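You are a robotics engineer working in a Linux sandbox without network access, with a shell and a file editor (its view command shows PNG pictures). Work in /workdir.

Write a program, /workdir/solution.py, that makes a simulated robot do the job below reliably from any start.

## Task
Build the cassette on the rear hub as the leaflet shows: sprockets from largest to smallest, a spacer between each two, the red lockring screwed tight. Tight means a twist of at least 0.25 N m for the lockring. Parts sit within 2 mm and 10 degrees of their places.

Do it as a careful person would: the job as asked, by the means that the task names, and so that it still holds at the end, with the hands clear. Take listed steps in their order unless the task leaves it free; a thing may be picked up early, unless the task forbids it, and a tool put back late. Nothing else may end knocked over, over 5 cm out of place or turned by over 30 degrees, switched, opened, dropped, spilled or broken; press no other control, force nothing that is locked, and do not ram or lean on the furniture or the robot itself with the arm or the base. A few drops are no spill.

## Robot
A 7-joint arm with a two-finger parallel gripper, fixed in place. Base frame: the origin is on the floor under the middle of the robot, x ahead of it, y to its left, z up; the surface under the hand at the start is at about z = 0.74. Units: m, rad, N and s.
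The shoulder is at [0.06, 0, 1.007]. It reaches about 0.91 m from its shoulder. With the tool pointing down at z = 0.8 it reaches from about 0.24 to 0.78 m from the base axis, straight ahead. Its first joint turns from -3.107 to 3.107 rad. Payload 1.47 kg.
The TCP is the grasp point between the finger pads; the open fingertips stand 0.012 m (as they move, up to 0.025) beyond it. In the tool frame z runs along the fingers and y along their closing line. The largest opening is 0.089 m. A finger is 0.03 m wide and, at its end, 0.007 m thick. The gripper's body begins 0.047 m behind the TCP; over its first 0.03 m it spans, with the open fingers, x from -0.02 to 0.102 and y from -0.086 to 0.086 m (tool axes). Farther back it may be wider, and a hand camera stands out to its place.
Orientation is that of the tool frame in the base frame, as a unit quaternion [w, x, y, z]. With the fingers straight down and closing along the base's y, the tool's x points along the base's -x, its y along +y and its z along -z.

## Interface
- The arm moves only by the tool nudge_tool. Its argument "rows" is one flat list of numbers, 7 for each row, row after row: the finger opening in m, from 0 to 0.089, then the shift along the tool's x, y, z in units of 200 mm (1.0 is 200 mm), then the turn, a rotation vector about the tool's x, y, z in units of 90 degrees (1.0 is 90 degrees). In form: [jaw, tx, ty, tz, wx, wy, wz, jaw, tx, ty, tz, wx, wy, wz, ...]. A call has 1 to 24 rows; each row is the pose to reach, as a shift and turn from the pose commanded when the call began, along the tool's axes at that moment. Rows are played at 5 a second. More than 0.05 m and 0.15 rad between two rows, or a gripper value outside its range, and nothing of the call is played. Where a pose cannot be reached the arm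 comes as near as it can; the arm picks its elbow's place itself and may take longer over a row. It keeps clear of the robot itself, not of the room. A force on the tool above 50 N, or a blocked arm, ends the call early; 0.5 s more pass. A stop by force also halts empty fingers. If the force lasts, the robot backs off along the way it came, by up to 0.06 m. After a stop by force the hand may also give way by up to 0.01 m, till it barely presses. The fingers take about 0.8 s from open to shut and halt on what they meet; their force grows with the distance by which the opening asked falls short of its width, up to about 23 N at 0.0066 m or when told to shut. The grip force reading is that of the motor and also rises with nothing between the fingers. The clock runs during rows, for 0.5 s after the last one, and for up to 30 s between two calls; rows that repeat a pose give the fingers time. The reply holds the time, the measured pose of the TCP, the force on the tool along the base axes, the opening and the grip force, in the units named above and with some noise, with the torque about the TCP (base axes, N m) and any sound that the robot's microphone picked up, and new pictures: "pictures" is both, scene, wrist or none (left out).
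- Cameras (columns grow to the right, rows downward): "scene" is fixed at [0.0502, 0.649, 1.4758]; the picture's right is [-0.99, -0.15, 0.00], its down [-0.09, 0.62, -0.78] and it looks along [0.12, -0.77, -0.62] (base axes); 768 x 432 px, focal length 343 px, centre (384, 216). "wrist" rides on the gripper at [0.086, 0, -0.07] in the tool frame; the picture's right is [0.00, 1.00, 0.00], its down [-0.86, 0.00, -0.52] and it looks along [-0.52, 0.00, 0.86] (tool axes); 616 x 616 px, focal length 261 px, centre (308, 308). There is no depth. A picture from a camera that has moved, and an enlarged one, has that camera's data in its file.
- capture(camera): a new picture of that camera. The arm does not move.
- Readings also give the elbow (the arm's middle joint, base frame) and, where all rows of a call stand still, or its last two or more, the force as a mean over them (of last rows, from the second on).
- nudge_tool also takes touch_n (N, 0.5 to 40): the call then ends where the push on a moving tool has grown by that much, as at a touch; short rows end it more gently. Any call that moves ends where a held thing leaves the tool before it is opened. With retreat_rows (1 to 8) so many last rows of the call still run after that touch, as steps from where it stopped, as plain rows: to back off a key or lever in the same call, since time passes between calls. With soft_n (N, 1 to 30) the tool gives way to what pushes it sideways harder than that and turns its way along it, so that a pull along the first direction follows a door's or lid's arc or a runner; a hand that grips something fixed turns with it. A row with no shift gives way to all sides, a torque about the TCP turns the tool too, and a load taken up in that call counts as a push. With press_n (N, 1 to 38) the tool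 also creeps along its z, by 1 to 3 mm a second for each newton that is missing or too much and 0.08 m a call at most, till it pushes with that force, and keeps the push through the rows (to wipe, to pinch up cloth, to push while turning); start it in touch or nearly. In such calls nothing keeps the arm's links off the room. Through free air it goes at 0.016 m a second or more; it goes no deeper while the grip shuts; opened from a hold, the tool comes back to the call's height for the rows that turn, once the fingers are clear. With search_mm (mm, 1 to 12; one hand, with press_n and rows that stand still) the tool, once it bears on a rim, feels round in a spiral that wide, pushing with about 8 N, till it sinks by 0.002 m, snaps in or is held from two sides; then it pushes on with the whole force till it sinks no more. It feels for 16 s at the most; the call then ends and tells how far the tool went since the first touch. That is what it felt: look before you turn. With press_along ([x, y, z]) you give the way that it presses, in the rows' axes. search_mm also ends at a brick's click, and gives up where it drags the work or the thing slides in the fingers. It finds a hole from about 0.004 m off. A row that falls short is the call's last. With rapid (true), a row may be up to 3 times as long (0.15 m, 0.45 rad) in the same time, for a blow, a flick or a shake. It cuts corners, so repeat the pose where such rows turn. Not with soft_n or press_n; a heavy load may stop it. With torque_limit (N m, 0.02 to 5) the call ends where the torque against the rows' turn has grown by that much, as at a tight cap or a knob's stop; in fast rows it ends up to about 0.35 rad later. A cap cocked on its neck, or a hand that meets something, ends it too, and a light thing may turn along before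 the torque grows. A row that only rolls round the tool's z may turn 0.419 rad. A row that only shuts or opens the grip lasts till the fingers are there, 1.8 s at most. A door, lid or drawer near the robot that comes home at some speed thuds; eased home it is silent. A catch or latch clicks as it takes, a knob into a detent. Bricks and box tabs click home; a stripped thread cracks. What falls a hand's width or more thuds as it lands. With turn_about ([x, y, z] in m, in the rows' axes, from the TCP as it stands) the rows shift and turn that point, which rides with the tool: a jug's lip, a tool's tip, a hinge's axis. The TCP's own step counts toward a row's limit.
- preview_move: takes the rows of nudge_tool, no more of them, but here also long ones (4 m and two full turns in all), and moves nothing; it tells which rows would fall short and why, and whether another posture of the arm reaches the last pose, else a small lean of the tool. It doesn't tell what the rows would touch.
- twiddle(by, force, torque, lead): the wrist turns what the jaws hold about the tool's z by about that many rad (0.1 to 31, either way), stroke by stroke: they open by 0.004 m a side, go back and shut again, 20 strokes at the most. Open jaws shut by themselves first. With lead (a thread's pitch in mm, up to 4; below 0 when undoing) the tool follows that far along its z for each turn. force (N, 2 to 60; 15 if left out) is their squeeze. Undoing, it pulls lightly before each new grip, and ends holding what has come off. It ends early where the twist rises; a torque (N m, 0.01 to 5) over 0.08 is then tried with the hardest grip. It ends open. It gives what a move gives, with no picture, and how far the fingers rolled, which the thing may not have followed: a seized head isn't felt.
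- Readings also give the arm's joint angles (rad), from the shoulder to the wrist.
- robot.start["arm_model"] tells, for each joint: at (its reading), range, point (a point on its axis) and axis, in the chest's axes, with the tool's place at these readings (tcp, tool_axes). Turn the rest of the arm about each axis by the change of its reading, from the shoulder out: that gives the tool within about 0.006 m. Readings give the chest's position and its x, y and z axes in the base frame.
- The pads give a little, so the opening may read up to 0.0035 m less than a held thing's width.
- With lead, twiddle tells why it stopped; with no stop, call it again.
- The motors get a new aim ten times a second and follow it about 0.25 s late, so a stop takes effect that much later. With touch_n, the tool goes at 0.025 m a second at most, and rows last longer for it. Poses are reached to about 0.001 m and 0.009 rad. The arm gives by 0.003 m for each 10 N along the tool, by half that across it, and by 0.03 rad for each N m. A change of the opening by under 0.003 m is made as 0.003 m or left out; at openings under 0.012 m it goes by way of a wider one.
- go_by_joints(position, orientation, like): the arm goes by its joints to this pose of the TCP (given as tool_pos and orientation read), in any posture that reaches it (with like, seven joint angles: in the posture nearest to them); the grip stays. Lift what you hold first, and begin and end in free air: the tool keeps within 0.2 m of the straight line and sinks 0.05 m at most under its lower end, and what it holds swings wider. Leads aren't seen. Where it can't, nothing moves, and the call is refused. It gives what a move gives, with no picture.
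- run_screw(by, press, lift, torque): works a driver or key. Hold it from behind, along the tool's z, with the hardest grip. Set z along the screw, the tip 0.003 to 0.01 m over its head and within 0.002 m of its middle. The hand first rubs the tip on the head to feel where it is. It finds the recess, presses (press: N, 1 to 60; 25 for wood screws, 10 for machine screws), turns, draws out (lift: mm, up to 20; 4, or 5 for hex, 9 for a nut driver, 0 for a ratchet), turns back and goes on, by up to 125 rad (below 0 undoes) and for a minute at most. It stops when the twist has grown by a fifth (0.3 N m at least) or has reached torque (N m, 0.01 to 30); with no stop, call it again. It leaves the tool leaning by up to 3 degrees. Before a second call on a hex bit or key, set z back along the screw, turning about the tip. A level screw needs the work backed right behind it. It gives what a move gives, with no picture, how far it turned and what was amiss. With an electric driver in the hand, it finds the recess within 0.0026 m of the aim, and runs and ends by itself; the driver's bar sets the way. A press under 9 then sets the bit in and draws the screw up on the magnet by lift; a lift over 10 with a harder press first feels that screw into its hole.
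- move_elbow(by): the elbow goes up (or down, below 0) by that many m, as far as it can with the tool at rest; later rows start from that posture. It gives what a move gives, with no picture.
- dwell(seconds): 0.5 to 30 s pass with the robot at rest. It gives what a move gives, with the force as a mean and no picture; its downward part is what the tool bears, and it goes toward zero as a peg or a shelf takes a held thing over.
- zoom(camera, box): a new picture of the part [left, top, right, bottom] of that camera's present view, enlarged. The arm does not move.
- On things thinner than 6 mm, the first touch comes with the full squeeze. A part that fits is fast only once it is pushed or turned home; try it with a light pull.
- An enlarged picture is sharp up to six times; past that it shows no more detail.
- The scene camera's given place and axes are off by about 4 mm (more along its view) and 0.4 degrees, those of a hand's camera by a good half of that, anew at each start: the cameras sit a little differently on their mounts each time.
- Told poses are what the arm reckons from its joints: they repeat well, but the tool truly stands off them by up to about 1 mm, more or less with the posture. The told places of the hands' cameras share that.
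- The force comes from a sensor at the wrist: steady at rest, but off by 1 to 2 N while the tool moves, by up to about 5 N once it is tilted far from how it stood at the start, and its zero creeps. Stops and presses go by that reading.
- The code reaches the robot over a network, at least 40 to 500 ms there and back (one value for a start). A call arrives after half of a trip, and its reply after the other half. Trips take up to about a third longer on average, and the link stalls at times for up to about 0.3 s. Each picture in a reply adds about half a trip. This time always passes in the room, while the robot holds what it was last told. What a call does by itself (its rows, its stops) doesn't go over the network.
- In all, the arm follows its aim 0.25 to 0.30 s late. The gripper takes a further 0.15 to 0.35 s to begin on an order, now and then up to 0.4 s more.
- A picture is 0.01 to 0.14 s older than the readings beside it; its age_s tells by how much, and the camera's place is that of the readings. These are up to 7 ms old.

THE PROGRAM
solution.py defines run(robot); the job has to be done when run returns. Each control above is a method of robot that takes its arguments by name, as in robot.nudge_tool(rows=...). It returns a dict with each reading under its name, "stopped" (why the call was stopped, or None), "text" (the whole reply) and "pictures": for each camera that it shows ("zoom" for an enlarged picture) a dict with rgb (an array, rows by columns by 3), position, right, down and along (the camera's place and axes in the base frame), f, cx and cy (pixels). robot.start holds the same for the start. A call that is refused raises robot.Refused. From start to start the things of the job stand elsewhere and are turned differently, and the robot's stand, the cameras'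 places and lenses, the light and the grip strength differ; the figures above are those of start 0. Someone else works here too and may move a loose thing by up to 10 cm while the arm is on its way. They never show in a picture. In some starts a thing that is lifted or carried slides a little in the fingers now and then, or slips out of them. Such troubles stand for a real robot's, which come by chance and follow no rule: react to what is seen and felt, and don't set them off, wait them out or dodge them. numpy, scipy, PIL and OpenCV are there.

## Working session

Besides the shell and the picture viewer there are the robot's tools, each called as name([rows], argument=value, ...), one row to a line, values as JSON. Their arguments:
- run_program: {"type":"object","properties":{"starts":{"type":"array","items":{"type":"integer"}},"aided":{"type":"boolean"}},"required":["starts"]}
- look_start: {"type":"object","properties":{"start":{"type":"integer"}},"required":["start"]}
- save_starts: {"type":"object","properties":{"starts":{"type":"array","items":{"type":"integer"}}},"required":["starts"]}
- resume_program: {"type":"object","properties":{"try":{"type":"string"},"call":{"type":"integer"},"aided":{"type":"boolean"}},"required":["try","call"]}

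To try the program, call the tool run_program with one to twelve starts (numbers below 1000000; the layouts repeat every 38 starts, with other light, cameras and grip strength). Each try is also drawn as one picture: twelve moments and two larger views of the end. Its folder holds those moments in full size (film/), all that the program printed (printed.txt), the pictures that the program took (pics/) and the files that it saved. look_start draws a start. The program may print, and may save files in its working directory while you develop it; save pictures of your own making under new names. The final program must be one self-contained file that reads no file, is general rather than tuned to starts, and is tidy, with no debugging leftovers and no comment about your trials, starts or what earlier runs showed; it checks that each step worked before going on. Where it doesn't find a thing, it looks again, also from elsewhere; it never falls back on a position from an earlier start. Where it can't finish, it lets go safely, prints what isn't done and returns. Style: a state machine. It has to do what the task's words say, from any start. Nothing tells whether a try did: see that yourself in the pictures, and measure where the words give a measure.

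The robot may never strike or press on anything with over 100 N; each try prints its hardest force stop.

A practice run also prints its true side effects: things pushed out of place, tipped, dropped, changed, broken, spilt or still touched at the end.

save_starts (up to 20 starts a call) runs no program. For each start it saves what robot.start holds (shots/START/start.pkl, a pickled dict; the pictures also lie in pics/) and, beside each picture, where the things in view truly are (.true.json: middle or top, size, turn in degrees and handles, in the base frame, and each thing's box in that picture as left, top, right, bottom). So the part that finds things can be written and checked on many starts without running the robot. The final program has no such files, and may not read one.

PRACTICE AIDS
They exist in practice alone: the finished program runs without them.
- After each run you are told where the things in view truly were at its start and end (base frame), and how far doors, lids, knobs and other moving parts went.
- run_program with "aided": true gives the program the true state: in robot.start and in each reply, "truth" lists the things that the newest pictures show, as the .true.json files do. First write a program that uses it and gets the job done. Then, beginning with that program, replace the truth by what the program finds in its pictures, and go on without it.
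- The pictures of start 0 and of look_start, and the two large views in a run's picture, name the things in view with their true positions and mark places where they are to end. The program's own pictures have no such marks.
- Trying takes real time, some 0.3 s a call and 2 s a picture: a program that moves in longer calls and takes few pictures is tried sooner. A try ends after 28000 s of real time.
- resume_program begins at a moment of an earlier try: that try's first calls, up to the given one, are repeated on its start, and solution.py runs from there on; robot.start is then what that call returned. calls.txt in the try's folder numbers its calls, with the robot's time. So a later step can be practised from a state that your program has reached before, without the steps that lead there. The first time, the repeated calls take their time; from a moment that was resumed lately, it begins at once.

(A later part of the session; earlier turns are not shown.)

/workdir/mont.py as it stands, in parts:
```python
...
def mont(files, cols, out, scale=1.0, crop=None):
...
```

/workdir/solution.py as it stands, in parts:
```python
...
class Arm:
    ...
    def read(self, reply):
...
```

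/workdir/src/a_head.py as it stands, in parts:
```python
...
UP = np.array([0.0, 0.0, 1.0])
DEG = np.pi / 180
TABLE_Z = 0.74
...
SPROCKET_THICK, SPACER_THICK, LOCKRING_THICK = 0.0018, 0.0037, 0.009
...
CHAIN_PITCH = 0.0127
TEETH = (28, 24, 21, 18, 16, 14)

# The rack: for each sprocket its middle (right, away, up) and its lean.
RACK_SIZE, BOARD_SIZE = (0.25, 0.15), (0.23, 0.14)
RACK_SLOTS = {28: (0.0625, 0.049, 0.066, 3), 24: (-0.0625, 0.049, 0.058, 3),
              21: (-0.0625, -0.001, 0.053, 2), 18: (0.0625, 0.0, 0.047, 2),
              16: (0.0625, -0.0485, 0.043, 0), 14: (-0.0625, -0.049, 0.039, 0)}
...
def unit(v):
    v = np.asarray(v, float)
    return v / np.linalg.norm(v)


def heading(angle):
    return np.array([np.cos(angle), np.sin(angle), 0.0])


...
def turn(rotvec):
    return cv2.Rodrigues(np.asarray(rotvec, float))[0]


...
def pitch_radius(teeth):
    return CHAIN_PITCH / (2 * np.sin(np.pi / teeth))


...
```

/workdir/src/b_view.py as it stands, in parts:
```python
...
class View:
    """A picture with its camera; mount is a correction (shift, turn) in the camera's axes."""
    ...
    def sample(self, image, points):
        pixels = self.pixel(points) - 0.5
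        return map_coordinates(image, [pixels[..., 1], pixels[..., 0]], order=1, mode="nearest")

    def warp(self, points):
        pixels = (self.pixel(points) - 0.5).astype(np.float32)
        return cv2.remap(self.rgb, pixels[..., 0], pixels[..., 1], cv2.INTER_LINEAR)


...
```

```bash
cd /workdir && cat src/c1_hub.py src/d_arm.py src/dev.py exp.py
```

```text
def find_holes(view, guess, reach):
    """The flange's middle and the pixels of its spoke holes, or None."""
    plan = Plan(view, guess, reach + 0.03, 0.0002)
    light = cv2.GaussianBlur(plan.light, (0, 0), 1.2)
    patch = cv2.getStructuringElement(cv2.MORPH_ELLIPSE, (21, 21))
    dark = cv2.morphologyEx(light, cv2.MORPH_BLACKHAT, patch)
    spots = []
    _, labels, stats, _ = cv2.connectedComponentsWithStats((dark > 0.35).astype(np.uint8))
    for label, (left, top, width, height, area) in enumerate(stats):
        if 55 < area < 220 and area > 0.62 * width * height and 0.72 < width / height < 1.38:
            box = np.s_[top:top + height, left:left + width]
            weight = (labels[box] == label) * np.minimum(dark[box], 0.6 * dark[box].max())
            spots.append((plan.points[box] * weight[..., None]).sum((0, 1)) / weight.sum())
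    spots = np.array(spots).reshape(-1, 3)
    flat = spots[:, 0] + 1j * spots[:, 1]
    best, best_middle = np.zeros(len(flat), bool), None
    for i, j in zip(*np.nonzero(abs(abs(flat[:, None] - flat) - 0.021) < 0.013)):
        chord = flat[j] - flat[i]
        middle = flat[i] + chord / 2 + 1j * chord * np.sqrt(HOLE_CIRCLE ** 2 / abs(chord) ** 2 - 0.25)
        ring = middle + (flat[i] - middle) * np.exp(2j * np.pi * np.arange(HOLE_COUNT) / HOLE_COUNT)
        fits = abs(flat[:, None] - ring).min(1) < 0.0009
        if fits.sum() > best.sum():
            best, best_middle = fits, middle
    if best.sum() < 6:
        return None
    return np.array([best_middle.real, best_middle.imag, guess[2]]), view.pixel(spots[best])


def solve_hub(sightings, guess):
    """The flange's middle, the bearing of a hole and the camera's mount error from
    several (view, hole pixels)."""
    def spokes(values):
        for view, pixels in sightings:
            view.set_mount(values[4:])
            places = view.on_level(pixels, values[2]) - values[:3]
            yield places[:, 0] + 1j * places[:, 1]

    def misfit(values):
        seen = np.concatenate(list(spokes(values)))
        slip = wrap(np.angle(seen) - values[3], 2 * np.pi / HOLE_COUNT)
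        return np.r_[(abs(seen) - HOLE_CIRCLE) / 0.0004, slip * HOLE_CIRCLE / 0.0004,
                     (values[2] - FLANGE_Z) / 0.001, values[4:7] / 0.002, values[7:] / 0.004]

    values = np.r_[guess, np.zeros(7)]
    phases = [np.exp(1j * HOLE_COUNT * np.angle(s - ring_middle(s))).sum() for s in spokes(values)]
    values[3] = np.angle(sum(phases)) / HOLE_COUNT
    values = least_squares(lambda v: np.r_[np.concatenate([abs(s) for s in spokes(np.r_[v, 0, 0, 0])])
                                           - HOLE_CIRCLE, 0.1 * v[4:], v[2:4] - values[2:4]],
                           values[:7], x_scale=0.001).x
    fit = least_squares(misfit, np.r_[values, 0, 0, 0], x_scale=0.001, loss="soft_l1")
    return fit.x[:3], fit.x[3], fit.x[4:], np.median(abs(fit.fun)) * 0.0004


def ring_middle(points):
    """The middle of the circle through these points of the complex plane."""
    x, y, _ = np.linalg.lstsq(np.c_[2 * points.real, 2 * points.imag, np.ones(len(points))],
                              abs(points) ** 2, rcond=None)[0]
    return x + 1j * y


def spline_evidence(view, flange, phase):
    """How strongly upright edges show where splines at this bearing would have them."""
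    light = cv2.GaussianBlur(np.log(view.rgb.mean(-1) + 6), (0, 0), 1.0)
    middles = phase + SPLINE_PITCH * np.arange(9)
    middles = middles[abs(wrap(middles - bearing(view.eye - flange))) < 50 * DEG]
    angles = (middles[:, None, None] + np.array([-SPLINE_HALF, SPLINE_HALF])[:, None]
              + np.linspace(-2.5, 2.5, 11) * DEG)[..., None]
    heights = np.linspace(SEAT + 0.004, SPLINE_TOP - 0.004, 40)
    points = flange + np.stack(np.broadcast_arrays(
        SPLINE_RADIUS * np.cos(angles), SPLINE_RADIUS * np.sin(angles), heights), -1)
    return np.ptp(view.sample(light, points).mean(-1), axis=-1).mean()


# ---------------------------------------------------------------- the arm

CAMERA_AT = np.array([0.086, 0.0, -0.07])
CAMERA_AXES = np.column_stack([[0, 1, 0], unit([-0.855, 0, -0.519]), unit([-0.519, 0, 0.855])])


class Linkage:
    """The arm's kinematics, kept to postures with the elbow on top."""

    def __init__(self, start):
        model = start["arm_model"]
        origin, chest = np.array(start["chest position"]), np.array(start["chest axes"]).T
        self.readings = np.array(model["at"])
        self.limits = np.array(model["range"])
        self.points = origin + np.array(model["point"]) @ chest.T
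        self.directions = np.array([unit(chest @ a) for a in model["axis"]])
        self.tcp = origin + chest @ model["tcp"]
        self.tool = chest @ np.array(model["tool_axes"]).T
        self.shoulder = self.points[0]

    def forward(self, joints):
        rotation, shift, points, directions = np.eye(3), np.zeros(3), [], []
        for point, direction, angle in zip(self.points, self.directions, joints - self.readings):
            points.append(rotation @ point + shift)
            directions.append(rotation @ direction)
            step = turn(direction * angle)
            shift = shift + rotation @ (point - step @ point)
            rotation = rotation @ step
        return rotation @ self.tcp + shift, rotation @ self.tool, np.array(points), np.array(directions)

    def posture(self, position, tool):
        """Joint angles for this pose, well inside their limits, or None."""
        wrist = position - 0.25 * tool[:, 2] - self.shoulder
        swing = tool[:, 2] @ np.cross(UP, unit(at_height(wrist, 0)))
        joints = np.array([bearing(wrist), 0.5, 0.0, 1.5, 2.0 * swing, 1.2, 0.0])
        joints[6] = turn_of(self.forward(joints)[1].T @ tool)[2]
        free = np.array([1, 1, 0, 1, 1, 1, 1])
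        for _ in range(40):
            tcp, frame, points, directions = self.forward(joints)
            error = np.r_[position - tcp, 0.3 * turn_of(tool @ frame.T)]
            if np.linalg.norm(error) < 2e-4:
                joints[6] = wrap(joints[6])
                inside = np.minimum(joints - self.limits[:, 0], self.limits[:, 1] - joints).min()
                return joints if inside > 0.25 and joints[3] > 0.62 and joints[5] > 0.3 else None
            jacobian = np.vstack([np.cross(directions, tcp - points).T, 0.3 * directions.T]) * free
            step = jacobian.T @ np.linalg.solve(jacobian @ jacobian.T + 1e-4 * np.eye(6), error)
            joints = joints + step * min(1.0, 0.4 / abs(step).max())
        return None


class Arm:
    """Moves and readings in the base frame. aim and aim_axes are the commanded pose."""

    def __init__(self, robot):
        self.robot = robot
        self.linkage = Linkage(robot.start)
        self.mount = np.zeros(6)
        self.read(robot.start)
        self.jaw = min(self.width, 0.089)
        self.aim, self.aim_axes = self.position, self.axes

    def read(self, reply):
        w, x, y, z = reply["orientation"]
        self.position = np.array(reply["tool_pos"])
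        self.axes = Rotation.from_quat([x, y, z, w]).as_matrix()
        self.force = np.array(reply.get("mean force", reply["wrist_force"]))
        self.torque = np.array(reply["wrist_torque"])
        self.width = reply["gripper_width"]
        self.joints = np.array(reply["joint angles"])
        self.reply = reply

    def outward(self, point):
        return unit(at_height(point - self.linkage.shoulder, 0))

    def move(self, position, tool=None, step=0.04, turn_step=0.12, rest=False, **options):
        """Goes along a straight line. Tells whether the tool got to its end."""
        tool = self.aim_axes if tool is None else tool
        while True:
            start, frame = self.aim, self.aim_axes
            shift, twist = frame.T @ (position - start), turn_of(frame.T @ tool)
            count = max(1, int(np.ceil(max(np.linalg.norm(shift) / step,
                                           np.linalg.norm(twist) / turn_step))))
            shares = np.arange(1, min(count, 22) + 1) / count
            shares = np.r_[shares, [1.0, 1.0]] if rest and count <= 22 else shares
            rows = [float(v) for s in shares
                    for v in (self.jaw, *(s * shift / 0.2), *(s * twist / (np.pi / 2)))]
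            self.read(self.robot.nudge_tool(rows=rows, **options))
            self.aim = start + frame @ shift * shares[-1]
            self.aim_axes = frame @ turn(twist * shares[-1])
            astray = (np.linalg.norm(self.position - self.aim) > 0.008
                      or np.linalg.norm(turn_of(self.axes.T @ self.aim_axes)) > 0.06)
            if self.reply["stopped"] or astray:
                self.aim, self.aim_axes = self.position, self.axes
                return False
            if count <= 22:
                return True

    def set_jaw(self, opening):
        self.jaw = opening
        self.move(self.aim)

    def travel(self, position, tool):
        """Goes through free air into the standard posture for this pose."""
        joints = self.linkage.posture(position, tool)
        if joints is None:
            raise Trouble("a pose is out of reach")
        x, y, z, w = Rotation.from_matrix(tool).as_quat()
        self.read(self.robot.go_by_joints(position=position.tolist(),
                                          orientation=[float(v) for v in (w, x, y, z)],
                                          like=joints.tolist()))
        self.aim, self.aim_axes = position, tool
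        if self.reply["stopped"] or np.linalg.norm(self.position - position) > 0.008:
            self.aim, self.aim_axes = self.position, self.axes
            raise Trouble("the arm was stopped on its way")

    def hand_down(self, point, side, lean=0.0, offset=np.zeros(3)):
        """The pose with the fingers down, the camera towards side and the tool's point offset
        at point. The hand leans back towards the shoulder by lean, or more if reach needs it."""
        across = np.cross(self.outward(point), UP)
        for angle in np.arange(lean, 50 * DEG, 3 * DEG):
            tool = turn(across * angle) @ axes(-UP, side)
            position = point - tool @ offset
            if self.linkage.posture(position, tool) is not None:
                return position, tool
        raise Trouble("a place is out of reach")

    def eye_to(self, eye, side, lean=0.0):
        position, tool = self.hand_down(eye, side, lean, CAMERA_AT)
        self.travel(position + UP * max(0.0, TRAVEL_Z - 0.02 - position[2]), tool)

    def look(self):
        return View(self.robot.capture(camera="wrist")["pictures"]["wrist"], self.mount)

    def zoom(self, point, size):
        """An enlarged picture of the square of that size around the point."""
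        camera = self.robot.start["pictures"]["wrist"]
        width, focal = camera["rgb"].shape[1], camera["f"]
        local = CAMERA_AXES.T @ (self.axes.T @ (point - self.position) - CAMERA_AT)
        stretch = np.linalg.norm(local) / local[2]
        half = np.clip(focal * stretch * size / local[2] / 2, width / 12, width / 2)
        middle = np.clip(width / 2 + focal * local[:2] / local[2], half, width - half)
        box = np.r_[middle - half, middle + half].tolist()
        return View(self.robot.zoom(camera="wrist", box=box)["pictures"]["zoom"], self.mount)



import pickle
np.set_printoptions(precision=4,suppress=True,linewidth=170)
SHOTS=[]
def keep(v,tag,**kw):
    SHOTS.append(dict(tag=tag,pic=dict(v.picture),**kw)); return v
def run(robot):
    try: go(robot)
    finally: pickle.dump(SHOTS,open('shots.pkl','wb'))
def go(robot):
    arm=Arm(robot); T=robot.start['truth']
    tr=find_trays(View(robot.start['pictures']['scene']),np.array([0.45,0,0]),0.9)
    mid=np.mean([c for c,_ in tr],0); out=arm.outward(mid)
    arm.jaw=0.024; arm.move(arm.aim)
    arm.eye_to(at_height(mid-0.08*out,1.22),out,27*DEG); v=keep(arm.look(),'survey')
    feet=find_red_feet(v,mid,0.35); print(feet)
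    g=at_height(feet[0],FLANGE_Z); out=arm.outward(g); left=np.cross(UP,out)
    arm.eye_to(at_height(g,EYE_Z+0.03),out,12*DEG); v=keep(arm.zoom(g,0.13),'hub0'); f=find_holes(v,g,0.035); print(f and (f[0],len(f[1])))
    g=f[0]; S=[(v,f[1])]
    for off,side,lean in ((-0.07*out-0.03*left,-left,0),(-0.06*left,out-left,30),(-0.09*out,out,35),(0.06*left,out+left,30),(-0.07*out+0.03*left,left,0)):
        arm.eye_to(at_height(g+off,EYE_Z),side,lean*DEG); v=keep(arm.zoom(g+UP*0.01,0.085),'hub',g=g); f=find_holes(v,g,0.008); print(f and (f[0],len(f[1])),arm.joints)
        if f: S.append((v,f[1]))
    hub,ph,mount,err=solve_hub(S,g); print('hub',hub,ph/DEG,mount,err); arm.mount=mount; keep(v,'solved',hub=hub,ph=ph,mount=mount)
    print('spl',[[round(float(spline_evidence(v,hub,ph+k*20*DEG)),2) for k in (0,1)] for v,_ in S])
    TT={x['name']+str(x['centre']):x for x in T+v.picture.get('truth',[])+arm.reply.get('truth',[])}.values()
    sp=[x for x in TT if 'tooth' in x['name']]; rc=np.mean([x['centre'] for x in sp],0); ry=np.mean([x['yaw'] for x in sp])*DEG
    n=heading(ry+np.pi/2); l=np.cross(UP,n)
    arm.eye_to(at_height(rc,EYE_Z+0.05),l); keep(arm.zoom(at_height(rc,0.75),0.36),'rack',truth=list(TT))
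    for x in sp:
        if x['name'].split()[0] in ('twenty-eight','twenty-one','sixteen'):
            c=np.array(x['centre']); arm.eye_to(at_height(c-0.15*n,EYE_Z),l); keep(arm.zoom(c,x['size'][0]+0.03),'cog',truth=x)
    rg=[x for x in TT if x['name'] in('sprocket spacer','lockring')]; bc=np.mean([x['centre'] for x in rg],0); by=np.mean([x['yaw'] for x in rg])*DEG
    arm.travel(*arm.hand_down(at_height(hub,1.0),out))
    arm.eye_to(at_height(bc,EYE_Z+0.05),heading(by)); keep(arm.zoom(at_height(bc,0.75),0.36),'board',truth=rg)
    print('dist cog',min(np.linalg.norm((np.array(x['centre'])-hub)[:2]) for x in sp),'ring',min(np.linalg.norm((np.array(x['centre'])-hub)[:2]) for x in rg))
```

```bash
cd /workdir && sed -i 's/(-0.06\*left,out-left,30),(-0.09\*out,out,35),(0.06\*left,out+left,30)/(-0.06*left,out-left,15),(-0.07*out,out,20),(0.06*left,out+left,15)/' exp.py && cat > build.py <<'E'
import sys,glob
# build.py exp  -> src pieces + dev + exp.py ; build.py final -> only src pieces
mode=sys.argv[1] if len(sys.argv)>1 else 'exp'
parts=sorted(p for p in glob.glob('src/*.py') if 'dev' not in p)
if mode=='exp': parts=[p for p in parts if not p.startswith('src/z')]+['src/dev.py',sys.argv[2] if len(sys.argv)>2 else 'exp.py']
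elif mode=='dev': parts=parts+['src/dev.py','src/dev_hooks.py']
txt=''.join(open(p).read() for p in parts)
open('solution.py','w').write(txt.rstrip()+'\n')
compile(txt,'solution.py','exec'); print(mode,len(txt.splitlines()),'lines')
E
python3 build.py exp; ls runs | tail -12; python3 - <<'E'
import pickle
s=pickle.load(open('shots/0/start.pkl','rb'))
print(s.keys())
E
cat pics/*0*wrist.true.json 2>/dev/null | head -c 1500; ls pics | head
```

```text
exp 453 lines
006_start0
007_start0
008_start0
009_start0
010_start1
010_start13
010_start14
010_start16
010_start21
010_start22
010_start30
010_start8
dict_keys(['stopped', 'text', 't', 'tool_pos', 'orientation', 'wrist_force', 'wrist_torque', 'gripper_width', 'grip_force', 'joint angles', 'elbow', 'chest position', 'chest axes', 'pictures', 'arm_model'])
```

run_program(starts=[1,8,16,21], aided=true)

```text
start 1: the program ran to its end; ended at 41 s after 26 calls; force stops 0; side effects: none; picture: runs/011_start1/film.png
truly, at the start (base frame, m): twenty-eight tooth sprocket middle [0.618, 0.169, 0.806], turned -77.0 degrees; sprocket spacer middle [0.538, -0.15, 0.759], turned -113.0 degrees; twenty-four tooth sprocket middle [0.589, 0.291, 0.798], turned -77.0 degrees; sprocket spacer middle [0.508, -0.219, 0.759], turned -113.0 degrees; twenty-one tooth sprocket middle [0.541, 0.279, 0.793], turned -77.0 degrees; sprocket spacer middle [0.478, -0.288, 0.759], turned -113.0 degrees; eighteen tooth sprocket middle [0.57, 0.158, 0.787], turned -77.0 degrees; sprocket spacer middle [0.608, -0.18, 0.759], turned -113.0 degrees; sixteen tooth sprocket middle [0.523, 0.147, 0.783], turned -77.0 degrees; sprocket spacer middle [0.578, -0.249, 0.759], turned -113.0 degrees; fourteen tooth sprocket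 middle [0.494, 0.268, 0.779], turned -77.0 degrees; lockring middle [0.548, -0.318, 0.761], turned -113.0 degrees
truly, at the end (base frame, m): twenty-eight tooth sprocket middle [0.618, 0.169, 0.806], turned -77.0 degrees; sprocket spacer middle [0.538, -0.15, 0.759], turned -113.0 degrees; twenty-four tooth sprocket middle [0.589, 0.291, 0.798], turned -77.0 degrees; sprocket spacer middle [0.508, -0.219, 0.759], turned -113.0 degrees; twenty-one tooth sprocket middle [0.541, 0.279, 0.793], turned -77.0 degrees; sprocket spacer middle [0.478, -0.288, 0.759], turned -113.0 degrees; eighteen tooth sprocket middle [0.57, 0.158, 0.787], turned -77.0 degrees; sprocket spacer middle [0.608, -0.18, 0.759], turned -113.0 degrees; sixteen tooth sprocket middle [0.523, 0.147, 0.783], turned -77.0 degrees; sprocket spacer middle [0.578, -0.249, 0.759], turned -113.0 degrees; fourteen tooth sprocket middle [0.494, 0.268, 0.779], turned -77.0 degrees; lockring middle [0.548, -0.318, 0.761], turned -113.0 degrees; spacer board middle [0.543, -0.234, 0.748], turned -113.0 degrees; leaflet middle [0.849, -0.055, 0.873], turned -74.0 degrees
[array([ 0.5991, -0.0517,  0.75  ]), array([ 0.5935, -0.0251,  0.75  ]), array([ 0.5524, -0.3242,  0.75  ])]
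(array([ 0.611 , -0.0503,  0.8535]), 18)
(array([ 0.6109, -0.0519,  0.8535]), 12) [-0.077  0.045  0.105  1.951 -0.005  1.14   1.693]
(array([ 0.6103, -0.0509,  0.8535]), 12) [-0.136 -0.026  0.051  2.162 -0.038  0.744  0.822]
(array([ 0.6109, -0.0504,  0.8535]), 12) [-0.052 -0.354 -0.037  2.555 -0.021  0.588  0.019]
(array([ 0.6102, -0.0499,  0.8535]), 12) [-0.059 -0.026 -0.037  2.162  0.04   0.747 -0.813]
(array([ 0.6101, -0.0496,  0.8535]), 12) [-0.119  0.049 -0.091  1.948  0.009  1.147 -1.691]
hub [ 0.61   -0.0506  0.8522] -10.03336306843225 [ 0.0002 -0.0006  0.003  -0.0012  0.0007  0.0013] 3.072667016373529e-05
spl [[0.07, 0.49], [0.11, 0.65], [0.34, 0.87], [0.3, 0.66], [0.27, 0.69], [0.22, 0.87]]
dist cog 0.21236055557854933 ring 0.12277982782211004

start 8: the program ran to its end; ended at 34 s after 26 calls; force stops 0; side effects: none; picture: runs/011_start8/film.png
truly, at the start (base frame, m): twenty-eight tooth sprocket middle [0.522, -0.105, 0.806], turned -120.0 degrees; sprocket spacer middle [0.578, -0.306, 0.759], turned -116.0 degrees; twenty-four tooth sprocket middle [0.584, 0.004, 0.798], turned -120.0 degrees; sprocket spacer middle [0.545, -0.374, 0.759], turned -116.0 degrees; twenty-one tooth sprocket middle [0.541, 0.028, 0.793], turned -120.0 degrees; sprocket spacer middle [0.513, -0.442, 0.759], turned -116.0 degrees; eighteen tooth sprocket middle [0.48, -0.081, 0.787], turned -120.0 degrees; sprocket spacer middle [0.646, -0.339, 0.759], turned -116.0 degrees; sixteen tooth sprocket middle [0.437, -0.057, 0.783], turned -119.0 degrees; sprocket spacer middle [0.614, -0.407, 0.759], turned -116.0 degrees; fourteen tooth sprocket middle [0.499, 0.052, 0.779], turned -119.0 degrees; lockring middle [0.582, -0.475, 0.761], turned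 -116.0 degrees
truly, at the end (base frame, m): twenty-eight tooth sprocket middle [0.522, -0.105, 0.806], turned -120.0 degrees; sprocket spacer middle [0.578, -0.306, 0.759], turned -116.0 degrees; twenty-four tooth sprocket middle [0.584, 0.004, 0.798], turned -120.0 degrees; sprocket spacer middle [0.545, -0.374, 0.759], turned -116.0 degrees; twenty-one tooth sprocket middle [0.541, 0.028, 0.793], turned -120.0 degrees; sprocket spacer middle [0.513, -0.442, 0.759], turned -116.0 degrees; eighteen tooth sprocket middle [0.48, -0.081, 0.787], turned -120.0 degrees; sprocket spacer middle [0.646, -0.339, 0.759], turned -116.0 degrees; sixteen tooth sprocket middle [0.437, -0.057, 0.783], turned -119.0 degrees; sprocket spacer middle [0.614, -0.407, 0.759], turned -116.0 degrees; fourteen tooth sprocket middle [0.499, 0.052, 0.779], turned -119.0 degrees; lockring middle [0.582, -0.475, 0.761], turned -116.0 degrees; spacer board middle [0.58, -0.391, 0.748], turned -116.0 degrees; leaflet middle [0.852, -0.196, 0.873], turned -81.0 degrees; sprocket rack middle [0.51, -0.029, 0.751], turned -119.0 degrees
[array([ 0.5928, -0.1576,  0.75  ]), array([ 0.5934, -0.1819,  0.75  ]), array([ 0.5845, -0.4783,  0.75  ])]
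(array([ 0.6077, -0.1527,  0.8535]), 18)
(array([ 0.6072, -0.1479,  0.8535]), 13) [-0.26   0.103  0.106  1.883 -0.014  1.155  1.712]
(array([ 0.6066, -0.1512,  0.8535]), 12) [-0.333  0.019  0.07   2.107 -0.047  0.75   0.84 ]
(array([ 0.6073, -0.1523,  0.8535]), 12) [-0.269 -0.297  0.003  2.508 -0.005  0.579  0.021]
(array([ 0.6104, -0.1535,  0.8535]), 12) [-0.188  0.023 -0.089  2.103  0.045  0.757 -0.805]
(array([ 0.6126, -0.1521,  0.8535]), 13) [-0.265  0.093 -0.122  1.897  0.012  1.15  -1.679]
hub [ 0.6103 -0.1505  0.8519] -9.987329487960043 [-0.0026 -0.0006 -0.0009  0.0031 -0.0028  0.0027] 3.230900676461854e-05
spl [[0.07, 0.36], [0.15, 0.81], [0.63, 0.82], [0.27, 0.7], [0.28, 0.95], [0.21, 0.86]]
dist cog 0.099325495224107 ring 0.15879308076319443

start 16: the program ran to its end; ended at 43 s after 26 calls; force stops 0; side effects: none; picture: runs/011_start16/film.png
truly, at the start (base frame, m): twenty-eight tooth sprocket middle [0.8, 0.073, 0.806], turned -64.0 degrees; sprocket spacer middle [0.607, -0.296, 0.759], turned -122.0 degrees; twenty-four tooth sprocket middle [0.745, 0.185, 0.798], turned -64.0 degrees; sprocket spacer middle [0.567, -0.36, 0.759], turned -122.0 degrees; twenty-one tooth sprocket middle [0.701, 0.163, 0.793], turned -64.0 degrees; sprocket spacer middle [0.527, -0.423, 0.759], turned -122.0 degrees; eighteen tooth sprocket middle [0.757, 0.051, 0.787], turned -64.0 degrees; sprocket spacer middle [0.671, -0.337, 0.759], turned -122.0 degrees; sixteen tooth sprocket middle [0.713, 0.03, 0.783], turned -63.0 degrees; sprocket spacer middle [0.632, -0.4, 0.759], turned -122.0 degrees; fourteen tooth sprocket middle [0.658, 0.142, 0.779], turned -63.0 degrees; lockring middle [0.592, -0.464, 0.761], turned -122.0 degrees
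truly, at the end (base frame, m): twenty-eight tooth sprocket middle [0.8, 0.073, 0.806], turned -64.0 degrees; sprocket spacer middle [0.607, -0.296, 0.759], turned -122.0 degrees; twenty-four tooth sprocket middle [0.745, 0.185, 0.798], turned -64.0 degrees; sprocket spacer middle [0.567, -0.36, 0.759], turned -122.0 degrees; twenty-one tooth sprocket middle [0.701, 0.163, 0.793], turned -64.0 degrees; sprocket spacer middle [0.527, -0.423, 0.759], turned -122.0 degrees; eighteen tooth sprocket middle [0.757, 0.051, 0.787], turned -64.0 degrees; sprocket spacer middle [0.671, -0.337, 0.759], turned -122.0 degrees; sixteen tooth sprocket middle [0.713, 0.03, 0.783], turned -63.0 degrees; sprocket spacer middle [0.632, -0.4, 0.759], turned -122.0 degrees; fourteen tooth sprocket middle [0.658, 0.142, 0.779], turned -63.0 degrees; lockring middle [0.592, -0.464, 0.761], turned -122.0 degrees; spacer board middle [0.6, -0.38, 0.748], turned -122.0 degrees; leaflet middle [0.98, -0.135, 0.873], turned -93.0 degrees
[array([ 0.6968, -0.1429,  0.75  ]), array([ 0.6953, -0.1217,  0.75  ]), array([ 0.6829, -0.1586,  0.75  ])]
(array([ 0.7094, -0.1498,  0.8535]), 18)
(array([ 0.7098, -0.149 ,  0.8535]), 12) [-0.087  0.442 -0.059  1.419  0.024  1.283  1.642]
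(array([ 0.7097, -0.1498,  0.8535]), 12) [-0.232  0.342  0.01   1.686 -0.038  0.855  0.801]
(array([ 0.7092, -0.1502,  0.8535]), 12) [-0.314  0.026  0.087  2.173 -0.003  0.59  -0.009]
(array([ 0.7096, -0.1504,  0.8535]), 12) [-0.272  0.34   0.045  1.688  0.01   0.853 -0.803]
(array([ 0.7106, -0.1508,  0.8535]), 13) [-0.328  0.443  0.01   1.412 -0.007  1.285 -1.667]
hub [ 0.7103 -0.15    0.8531] 9.844028914899447 [-0.0007 -0.0002 -0.0007  0.0013  0.0021  0.0001] 0.00011632453950457187
spl [[0.56, 0.07], [0.69, 0.18], [0.74, 0.51], [0.54, 0.32], [0.77, 0.32], [0.82, 0.3]]
dist cog 0.1799776193717363 ring 0.17889074127452928

start 21: the program ran to its end; ended at 35 s after 26 calls; force stops 0; side effects: none; picture: runs/011_start21/film.png
truly, at the start (base frame, m): twenty-eight tooth sprocket middle [0.315, 0.596, 0.806], turned -11.0 degrees; sprocket spacer middle [0.49, 0.312, 0.759], turned -41.0 degrees; twenty-four tooth sprocket middle [0.192, 0.618, 0.798], turned -11.0 degrees; sprocket spacer middle [0.547, 0.263, 0.759], turned -41.0 degrees; twenty-one tooth sprocket middle [0.183, 0.569, 0.793], turned -11.0 degrees; sprocket spacer middle [0.604, 0.214, 0.759], turned -41.0 degrees; eighteen tooth sprocket middle [0.306, 0.547, 0.787], turned -11.0 degrees; sprocket spacer middle [0.54, 0.369, 0.759], turned -41.0 degrees; sixteen tooth sprocket middle [0.298, 0.5, 0.783], turned -10.0 degrees; sprocket spacer middle [0.596, 0.32, 0.759], turned -41.0 degrees; fourteen tooth sprocket middle [0.175, 0.522, 0.779], turned -10.0 degrees; lockring middle [0.653, 0.272, 0.761], turned -41.0 degrees; spacer board middle [0.572, 0.292, 0.748], turned -41.0 degrees
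truly, at the end (base frame, m): twenty-eight tooth sprocket middle [0.315, 0.596, 0.806], turned -11.0 degrees; sprocket spacer middle [0.49, 0.312, 0.759], turned -41.0 degrees; twenty-four tooth sprocket middle [0.192, 0.618, 0.798], turned -11.0 degrees; sprocket spacer middle [0.547, 0.263, 0.759], turned -41.0 degrees; twenty-one tooth sprocket middle [0.183, 0.569, 0.793], turned -11.0 degrees; sprocket spacer middle [0.604, 0.214, 0.759], turned -41.0 degrees; eighteen tooth sprocket middle [0.306, 0.547, 0.787], turned -11.0 degrees; sprocket spacer middle [0.54, 0.369, 0.759], turned -41.0 degrees; sixteen tooth sprocket middle [0.298, 0.5, 0.783], turned -10.0 degrees; sprocket spacer middle [0.596, 0.32, 0.759], turned -41.0 degrees; fourteen tooth sprocket middle [0.175, 0.522, 0.779], turned -10.0 degrees; lockring middle [0.653, 0.272, 0.761], turned -41.0 degrees; spacer board middle [0.572, 0.292, 0.748], turned -41.0 degrees; leaflet middle [0.649, 0.669, 0.873], turned -35.0 degrees; sprocket rack middle [0.247, 0.56, 0.751], turned -10.0 degrees
[array([0.4902, 0.4907, 0.75  ]), array([0.5126, 0.4634, 0.75  ]), array([0.4676, 0.514 , 0.75  ])]
(array([0.5002, 0.5009, 0.8535]), 18)
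(array([0.4997, 0.503 , 0.8535]), 12) [ 0.96   0.44  -0.023  1.419  0.009  1.279  1.658]
(array([0.4997, 0.502 , 0.8535]), 13) [ 0.799  0.344  0.063  1.679 -0.059  0.864  0.822]
(array([0.4997, 0.5008, 0.8535]), 13) [ 0.798  0.028  0.052  2.169 -0.003  0.592  0.003]
(array([0.5017, 0.501 , 0.8535]), 13) [ 0.82   0.344  0.03   1.682  0.017  0.857 -0.799]
(array([0.5025, 0.5009, 0.8535]), 12) [ 0.721  0.443  0.044  1.412 -0.019  1.286 -1.656]
hub [0.5013 0.5022 0.8535] -5.032355003440492 [-0.0003 -0.0009 -0.002   0.0011  0.0011  0.0001] 7.235401697014074e-05
spl [[0.13, 0.64], [0.42, 0.55], [0.23, 1.2], [0.38, 0.89], [0.44, 1.08], [0.32, 0.78]]
dist cog 0.2003788771976078 ring 0.138695093895442
```

```bash
cd /workdir && cat mont.py && python3 - <<'E'
import pickle,numpy as np
from mont import mont
ims=[]
for s in (1,16):
    S=pickle.load(open(f'runs/011_start{s}/shots.pkl','rb'))
    print([(x['tag'],x['pic']['rgb'].shape,round(x['pic']['f'])) for x in S])
    ims+=[x['pic']['rgb'][...,::-1].copy() for x in S if x['tag'] in('rack','cog','board')]
mont(ims,5,'m.png',0.6)
E
```

```text
import sys, cv2, numpy as np
def mont(files, cols, out, scale=1.0, crop=None):
    ims=[]
    for f in files:
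        im=cv2.imread(f) if isinstance(f,str) else f
        if crop: im=im[crop[1]:crop[3],crop[0]:crop[2]]
        if scale!=1: im=cv2.resize(im,None,fx=scale,fy=scale,interpolation=cv2.INTER_AREA if scale<1 else cv2.INTER_CUBIC)
        ims.append(im)
    h=max(i.shape[0] for i in ims); w=max(i.shape[1] for i in ims)
    rows=(len(ims)+cols-1)//cols
    M=np.zeros((rows*h,cols*w,3),np.uint8)
    for k,i in enumerate(ims):
        M[k//cols*h:k//cols*h+i.shape[0],k%cols*w:k%cols*w+i.shape[1]]=i
    cv2.imwrite(out,M)
[('survey', (616, 616, 3), 261), ('hub0', (616, 616, 3), 957), ('hub', (616, 616, 3), 1109), ('hub', (616, 616, 3), 1393), ('hub', (616, 616, 3), 1044), ('hub', (616, 616, 3), 1390), ('hub', (616, 616, 3), 1101), ('solved', (616, 616, 3), 1101), ('rack', (616, 616, 3), 435), ('cog', (616, 616, 3), 635), ('cog', (616, 616, 3), 832), ('cog', (616, 616, 3), 1058), ('board', (616, 616, 3), 436)]
[('survey', (616, 616, 3), 261), ('hub0', (616, 616, 3), 957), ('hub', (616, 616, 3), 1101), ('hub', (616, 616, 3), 1391), ('hub', (616, 616, 3), 1049), ('hub', (616, 616, 3), 1388), ('hub', (616, 616, 3), 1098), ('solved', (616, 616, 3), 1098), ('rack', (616, 616, 3), 367), ('cog', (616, 616, 3), 644), ('cog', (616, 616, 3), 846), ('cog', (616, 616, 3), 1072), ('board', (616, 616, 3), 436)]
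```

```bash
cd /workdir && mv m.png v/m.png; python3 - <<'E'
import pickle,numpy as np
from mont import mont
ims=[]
for s in (1,16):
    S=pickle.load(open(f'runs/011_start{s}/shots.pkl','rb'))
    ims+=[x['pic']['rgb'][...,::-1].copy() for x in S if x['tag'] in('rack','cog','board')]
mont(ims,5,'v/m.png',0.62)
E
```

```text
(no output)
```

View /workdir/v/m.png

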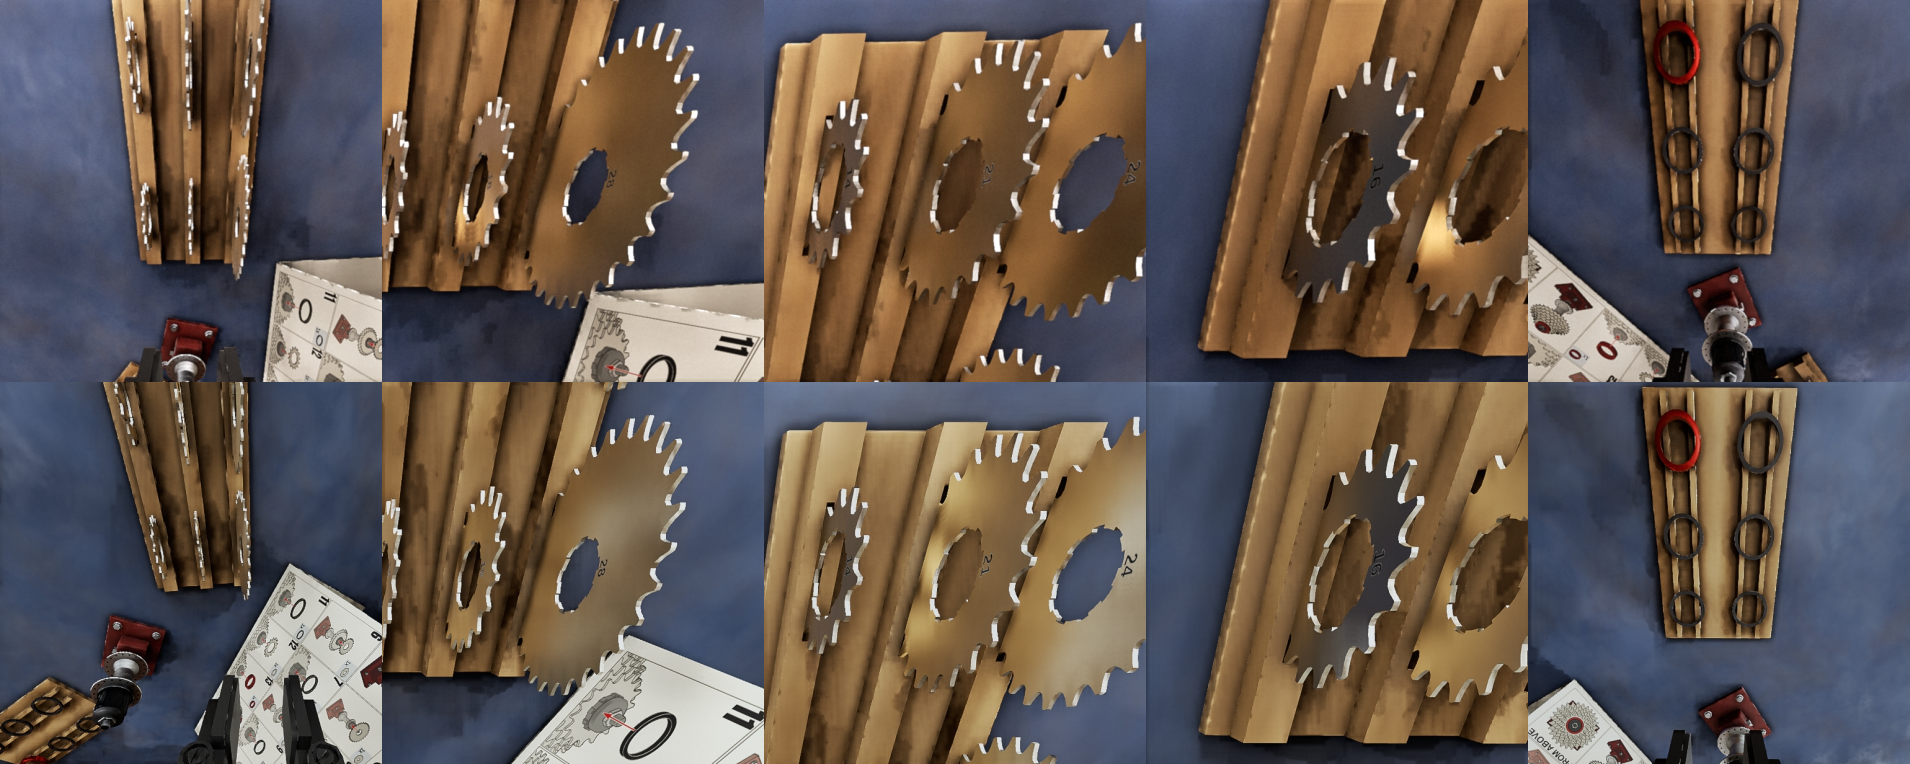

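```bash
cd /workdir && cat > lib.py <<'E'
import pickle,glob,sys,time
exec(''.join(open(p).read() for p in sorted(glob.glob('/workdir/src/*.py')) if 'dev' not in p and not p.startswith('/workdir/src/z')))
from mont import mont
np.set_printoptions(precision=4,suppress=True,linewidth=170)
def load(run):
    S=pickle.load(open(f'runs/{run}/shots.pkl','rb'))
    m=[x for x in S if x['tag']=='solved']
    return S,(m[0]['mount'] if m else np.zeros(6))
def rectv(v,c,ex,ey,hx,hy,res):
    X,Y=np.meshgrid(np.arange(-hx,hx,res),np.arange(hy,-hy,-res))
    return np.clip(v.warp(c+X[...,None]*ex+Y[...,None]*ey),0,255).astype(np.uint8)[...,::-1].copy()
def bgr(v): return v.picture['rgb'][...,::-1].copy()
def dots(im,px,col=(0,255,0),r=1):
    for p in np.reshape(px,(-1,2)): cv2.circle(im,(int((p[0]-.5)*16),int((p[1]-.5)*16)),int(r*16),col,-1,cv2.LINE_AA,4)
    return im
E
python3 - <<'E'
from lib import *
ims=[]
S,m=load('011_start1')
for x in S:
    if x['tag']=='cog': print(x['truth'])
x=[x for x in S if x['tag']=='rack'][0]; v=View(x['pic'],m)
print([t['name'] for t in x['truth']])
c=np.array([0.5558,0.2187,0.748]); ex=heading(-77*DEG); ey=np.cross(UP,ex)
im=rectv(v,c,ex,ey,0.15,0.1,0.0003)
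for a in np.arange(-0.14,0.141,0.02): cv2.line(im,(int((a+.15)/.0003),0),(int((a+.15)/.0003),10 if abs(a)>.001 else 30),(0,255,0),1)
for a in np.arange(-0.08,0.081,0.02): cv2.line(im,(0,int((a+.1)/.0003)),(10 if abs(a)>.001 else 30,int((a+.1)/.0003)),(0,255,0),1)
ims.append(im)
x=[x for x in S if x['tag']=='cog'][2]; v=View(x['pic'],m); t=x['truth']
ex=heading(t['yaw']*DEG); ey=np.cross(UP,ex)
im=rectv(v,np.array(t['centre'])-ey*0.0009,ex,UP,0.04,0.04,0.00012)
ims.append(im)
mont(ims,2,'v/m.png')
E
```

```text
{'name': 'twenty-eight tooth sprocket', 'centre': [0.618, 0.169, 0.806], 'size': [0.117, 0.119, 0.002], 'yaw': -77.0, 'tilt': 93, 'foot_top_z': [0.738, 0.875]}
{'name': 'twenty-one tooth sprocket', 'centre': [0.541, 0.279, 0.793], 'size': [0.089, 0.09, 0.002], 'yaw': -77.0, 'tilt': 92, 'foot_top_z': [0.74, 0.845]}
{'name': 'sixteen tooth sprocket', 'centre': [0.523, 0.147, 0.783], 'size': [0.069, 0.07, 0.002], 'yaw': -77.0, 'tilt': 90, 'foot_top_z': [0.742, 0.823]}
['twenty-eight tooth sprocket', 'sprocket spacer', 'twenty-four tooth sprocket', 'sprocket spacer', 'twenty-one tooth sprocket', 'sprocket spacer', 'eighteen tooth sprocket', 'sprocket spacer', 'sixteen tooth sprocket', 'sprocket spacer', 'fourteen tooth sprocket', 'lockring', 'spacer board', 'leaflet', 'sprocket rack']
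```

View /workdir/v/m.png

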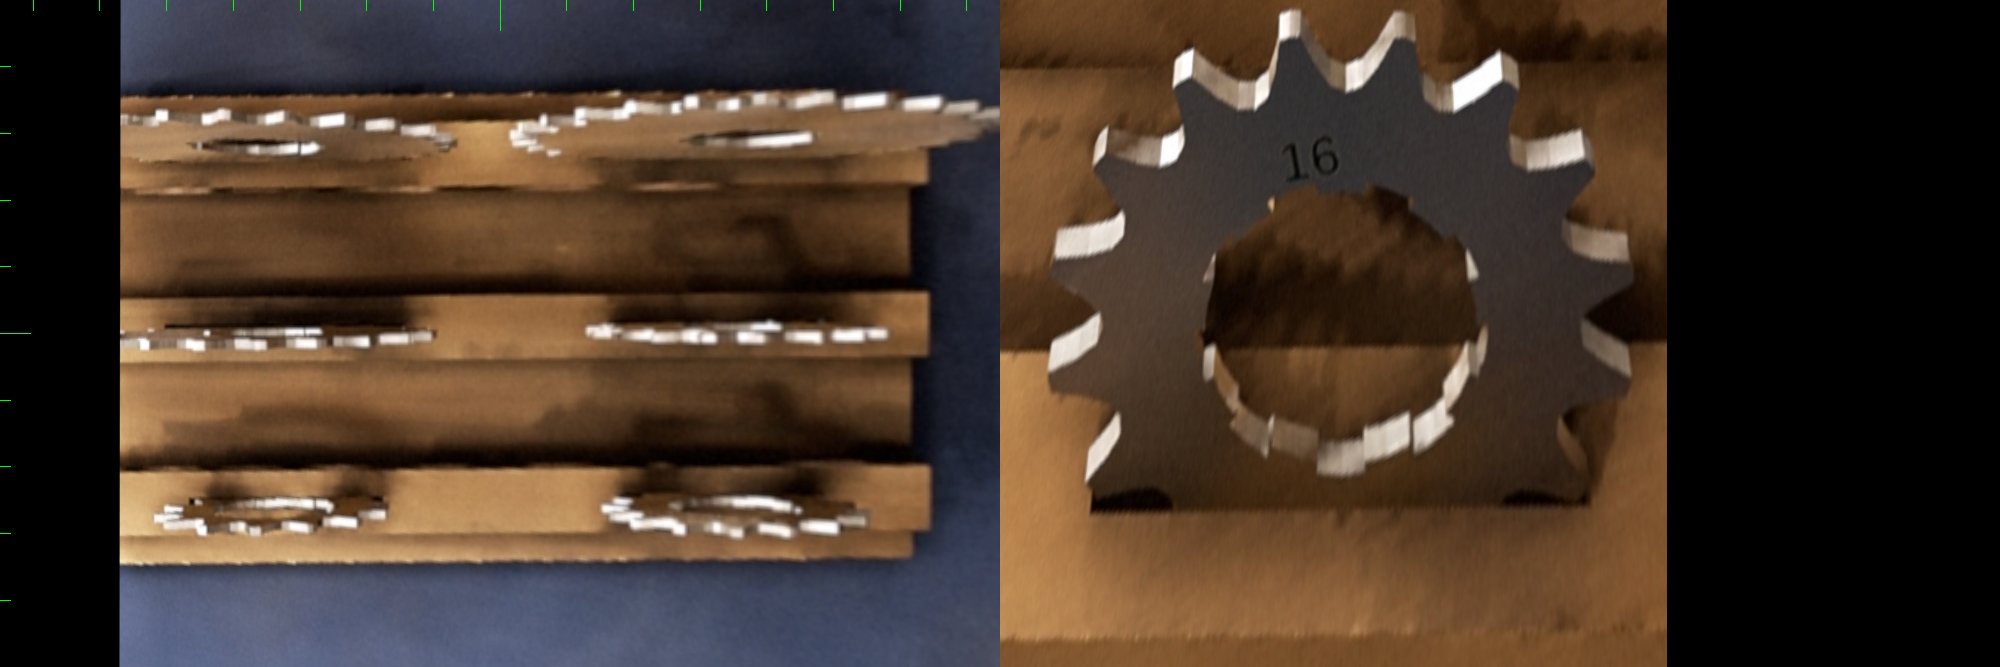

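```bash
cd /workdir && cat > src/c2_parts.py <<'E'


def sprocket_outline(teeth):
    """Points along a sprocket's rim and bore and the outward normals there, as complex numbers.
    A normal is as long as its piece of the outline."""
    shares = np.r_[-TOOTH_SHARES[::-1], TOOTH_SHARES[:-1]]
    rises = np.r_[TOOTH_RISES[::-1], TOOTH_RISES[:-1]]
    rim = (pitch_radius(teeth) + rises) * np.exp(2j * np.pi * (np.arange(teeth)[:, None] + shares) / teeth)
    bore = (np.array([0.0166, 0.0166, 0.0177, 0.0177])
            * np.exp(1j * DEG * (40 * np.arange(9)[:, None] + np.array([-10, 10, 10.3, 29.7]))))
    points, normals = [], []
    for corners in (rim.ravel(), bore.ravel()[::-1]):
        sides = np.roll(corners, -1) - corners
        for share in (0.25, 0.75):
            points.append(corners + share * sides)
            normals.append(-0.5j * sides)
    return np.concatenate(points), np.concatenate(normals)


def upright(yaw, lean=0.0, spin=0.0):
    """A standing sprocket's axes: x towards a tooth of its bore, z out of its numbered face."""
    right = heading(yaw)
    return turn(right * lean) @ np.column_stack([right, UP, np.cross(right, UP)]) @ turn(UP * spin)


def fit_sprocket(view, teeth, middle, yaw, lean, reach):
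    """A standing sprocket's middle, yaw, lean and spin from its bright upper edges, and how
    clearly these show. The view has to look down on its numbered face."""
    pale = np.log(view.rgb.min(-1) + 15)
    pixel = np.linalg.norm(middle - view.eye) / view.focal
    points, normals = (np.c_[z.real, z.imag, 0 * z.real] for z in sprocket_outline(teeth))
    frame = upright(yaw, lean, RACK_SPIN)
    weights = normals @ frame.T @ unit(view.eye - middle)
    lengths = np.linalg.norm(normals, axis=1)
    shown = (weights > 0.25 * lengths) & ((middle + points @ frame.T)[:, 2] > TABLE_Z + 0.03)
    points, outward = points[shown], normals[shown] / lengths[shown, None]
    weights = weights[shown] / weights[shown].sum()
    face = UP * SPROCKET_THICK / 2

    def contrast(image, gap, middles, frame):
        probes = np.array([points + side * face + way * gap * outward
                           for side, way in ((1, 1), (1, -1), (-1, -1), (-1, 1))])
        values = view.sample(image, middles[..., None, None, :] + probes @ frame.T)
        steps = np.tanh(2 * (values[..., 0::2, :] - values[..., 1::2, :]))
        return steps.mean(-2) @ weights

    soft = cv2.GaussianBlur(pale, (0, 0), 0.0005 / pixel)
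    line = np.arange(-reach, reach + 1e-6, 0.001)
    grid = (middle + line[:, None, None] * heading(yaw) + line[:, None] * heading(yaw + np.pi / 2)).reshape(-1, 3)
    tries = []
    for swing in np.array([-3, 0, 3]) * DEG:
        scores = contrast(soft, 0.0009, grid, upright(yaw + swing, lean, RACK_SPIN))
        tries.append((scores.max(), np.r_[grid[scores.argmax()], yaw + swing, lean, RACK_SPIN]))
    values = max(tries, key=lambda t: t[0])[1]
    scale = np.r_[[0.001] * 3, [0.001 / pitch_radius(teeth)] * 3]
    for image, gap in ((soft, 0.0009), (cv2.GaussianBlur(pale, (0, 0), 0.00025 / pixel), 0.0005)):
        def loss(steps):
            v = values + steps * scale
            return (0.01 * ((v[2] - middle[2]) / 0.001) ** 2 + 0.002 * ((v[4] - lean) / (3 * DEG)) ** 2
                    - contrast(image, gap, v[:3], upright(*v[3:])))
        fit = minimize(loss, np.zeros(6), method="Nelder-Mead", options=dict(
            initial_simplex=np.vstack([np.zeros(6), 0.6 * np.eye(6)]), xatol=0.01, fatol=1e-4))
        values = values + fit.x * scale
    return values[:3], values[3], values[4], values[5], -fit.fun
E
python3 - <<'E'
import re
p='/workdir/src/a_head.py'; s=open(p).read()
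s=s.replace("TEETH = (28, 24, 21, 18, 16, 14)\n","TEETH = (28, 24, 21, 18, 16, 14)\nTOOTH_SHARES = np.array([0.075, 0.18, 0.30, 0.40, 0.5])          # of a pitch, from a tooth's middle\nTOOTH_RISES = np.array([2.8, 0.0, -2.6, -3.7, -4.0]) / 1000      # over the pitch circle\n")
s=s.replace("RACK_SIZE, BOARD_SIZE = (0.25, 0.15), (0.23, 0.14)","RACK_SIZE, BOARD_SIZE = (0.25, 0.14), (0.23, 0.14)\nRACK_SPIN = 10 * DEG")
open(p,'w').write(s)
E
cat > t5.py <<'E'
from lib import *
NM={'twenty-eight':28,'twenty-four':24,'twenty-one':21,'eighteen':18,'sixteen':16,'fourteen':14}
ims=[]; rng=np.random.default_rng(0)
for s in (1,8,16,21):
    S,m=load(f'011_start{s}')
    for x in S:
        if x['tag']!='cog': continue
        v=View(x['pic'],m); t=x['truth']; N=NM[t['name'].split()[0]]; c=np.array(t['centre']); y=t['yaw']*DEG
        for k in range(2):
            t0=time.time(); g=c+np.r_[rng.uniform(-.01,.01,2),0]
            mid,yaw,lean,spin,q=fit_sprocket(v,N,g,y+rng.uniform(-3,3)*DEG,RACK_SLOTS[N][3]*DEG,0.014)
            d=mid-c; print(s,N,'dx,dy,dz',np.round([d@heading(y)*1e3,d@heading(y+np.pi/2)*1e3,d[2]*1e3],2),'yaw %.2f lean %.2f spin %.2f q %.2f t %.1f'%((yaw-y)/DEG,lean/DEG,spin/DEG,q,time.time()-t0))
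        if s in(16,):
            p,_=sprocket_outline(N); P=np.c_[p.real,p.imag,0*p.real+SPROCKET_THICK/2]@upright(yaw,lean,spin).T+mid
            ims.append(dots(bgr(v),v.pixel(P),r=0.8))
mont(ims,3,'v/m.png')
E
python3 t5.py
```

```text
1 28 dx,dy,dz [0.56 0.03 0.86] yaw 0.44 lean 2.77 spin 10.08 q 0.67 t 0.3
1 28 dx,dy,dz [0.55 0.04 0.84] yaw 0.45 lean 2.76 spin 10.07 q 0.67 t 0.3
1 21 dx,dy,dz [-0.05  0.01 -0.07] yaw 0.40 lean 2.55 spin 9.98 q 0.57 t 0.2
1 21 dx,dy,dz [-0.04  0.01 -0.06] yaw 0.44 lean 2.56 spin 9.94 q 0.56 t 0.2
1 16 dx,dy,dz [0.79 0.19 0.48] yaw 0.49 lean 0.02 spin 9.94 q 0.82 t 0.2
1 16 dx,dy,dz [0.8  0.36 0.2 ] yaw 0.50 lean -0.00 spin 9.94 q 0.81 t 0.2
8 28 dx,dy,dz [0.06 1.11 0.61] yaw 0.98 lean 2.50 spin 9.75 q 0.41 t 0.3
8 28 dx,dy,dz [0.08 1.22 0.44] yaw 0.95 lean 2.48 spin 9.79 q 0.41 t 0.2
8 21 dx,dy,dz [ 0.24 -0.2   0.22] yaw 0.80 lean 2.53 spin 10.00 q 0.58 t 0.2
8 21 dx,dy,dz [ 0.25 -0.22  0.26] yaw 0.79 lean 2.56 spin 10.01 q 0.57 t 0.2
8 16 dx,dy,dz [0.34 0.83 0.09] yaw -0.26 lean -0.07 spin 10.10 q 0.67 t 0.2
8 16 dx,dy,dz [0.33 0.8  0.16] yaw -0.27 lean -0.06 spin 10.11 q 0.67 t 0.1
16 28 dx,dy,dz [0.11 2.1  1.6 ] yaw 0.35 lean 2.90 spin 9.83 q 0.72 t 0.3
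16 28 dx,dy,dz [0.12 2.09 1.62] yaw 0.36 lean 2.91 spin 9.83 q 0.72 t 0.3
16 21 dx,dy,dz [-0.43  1.4   0.67] yaw 0.31 lean 2.76 spin 9.85 q 0.66 t 0.2
16 21 dx,dy,dz [-0.45  1.3   0.81] yaw 0.33 lean 2.77 spin 9.81 q 0.67 t 0.2
16 16 dx,dy,dz [0.33 1.96 0.6 ] yaw -0.68 lean 0.14 spin 9.92 q 0.87 t 0.2
16 16 dx,dy,dz [0.33 1.96 0.6 ] yaw -0.68 lean 0.14 spin 9.92 q 0.87 t 0.2
21 28 dx,dy,dz [-1.08  0.18  1.17] yaw 0.91 lean 2.67 spin 9.97 q 0.73 t 0.2
21 28 dx,dy,dz [-1.08  0.18  1.18] yaw 0.90 lean 2.67 spin 9.97 q 0.73 t 0.2
21 21 dx,dy,dz [-0.77  0.43  0.59] yaw 0.81 lean 2.52 spin 10.07 q 0.75 t 0.2
21 21 dx,dy,dz [-0.77  0.43  0.59] yaw 0.82 lean 2.52 spin 10.06 q 0.75 t 0.2
21 16 dx,dy,dz [-0.84  0.24  0.45] yaw -0.13 lean -0.04 spin 10.02 q 0.77 t 0.2
21 16 dx,dy,dz [-0.84  0.24  0.45] yaw -0.13 lean -0.04 spin 10.02 q 0.77 t 0.1
```

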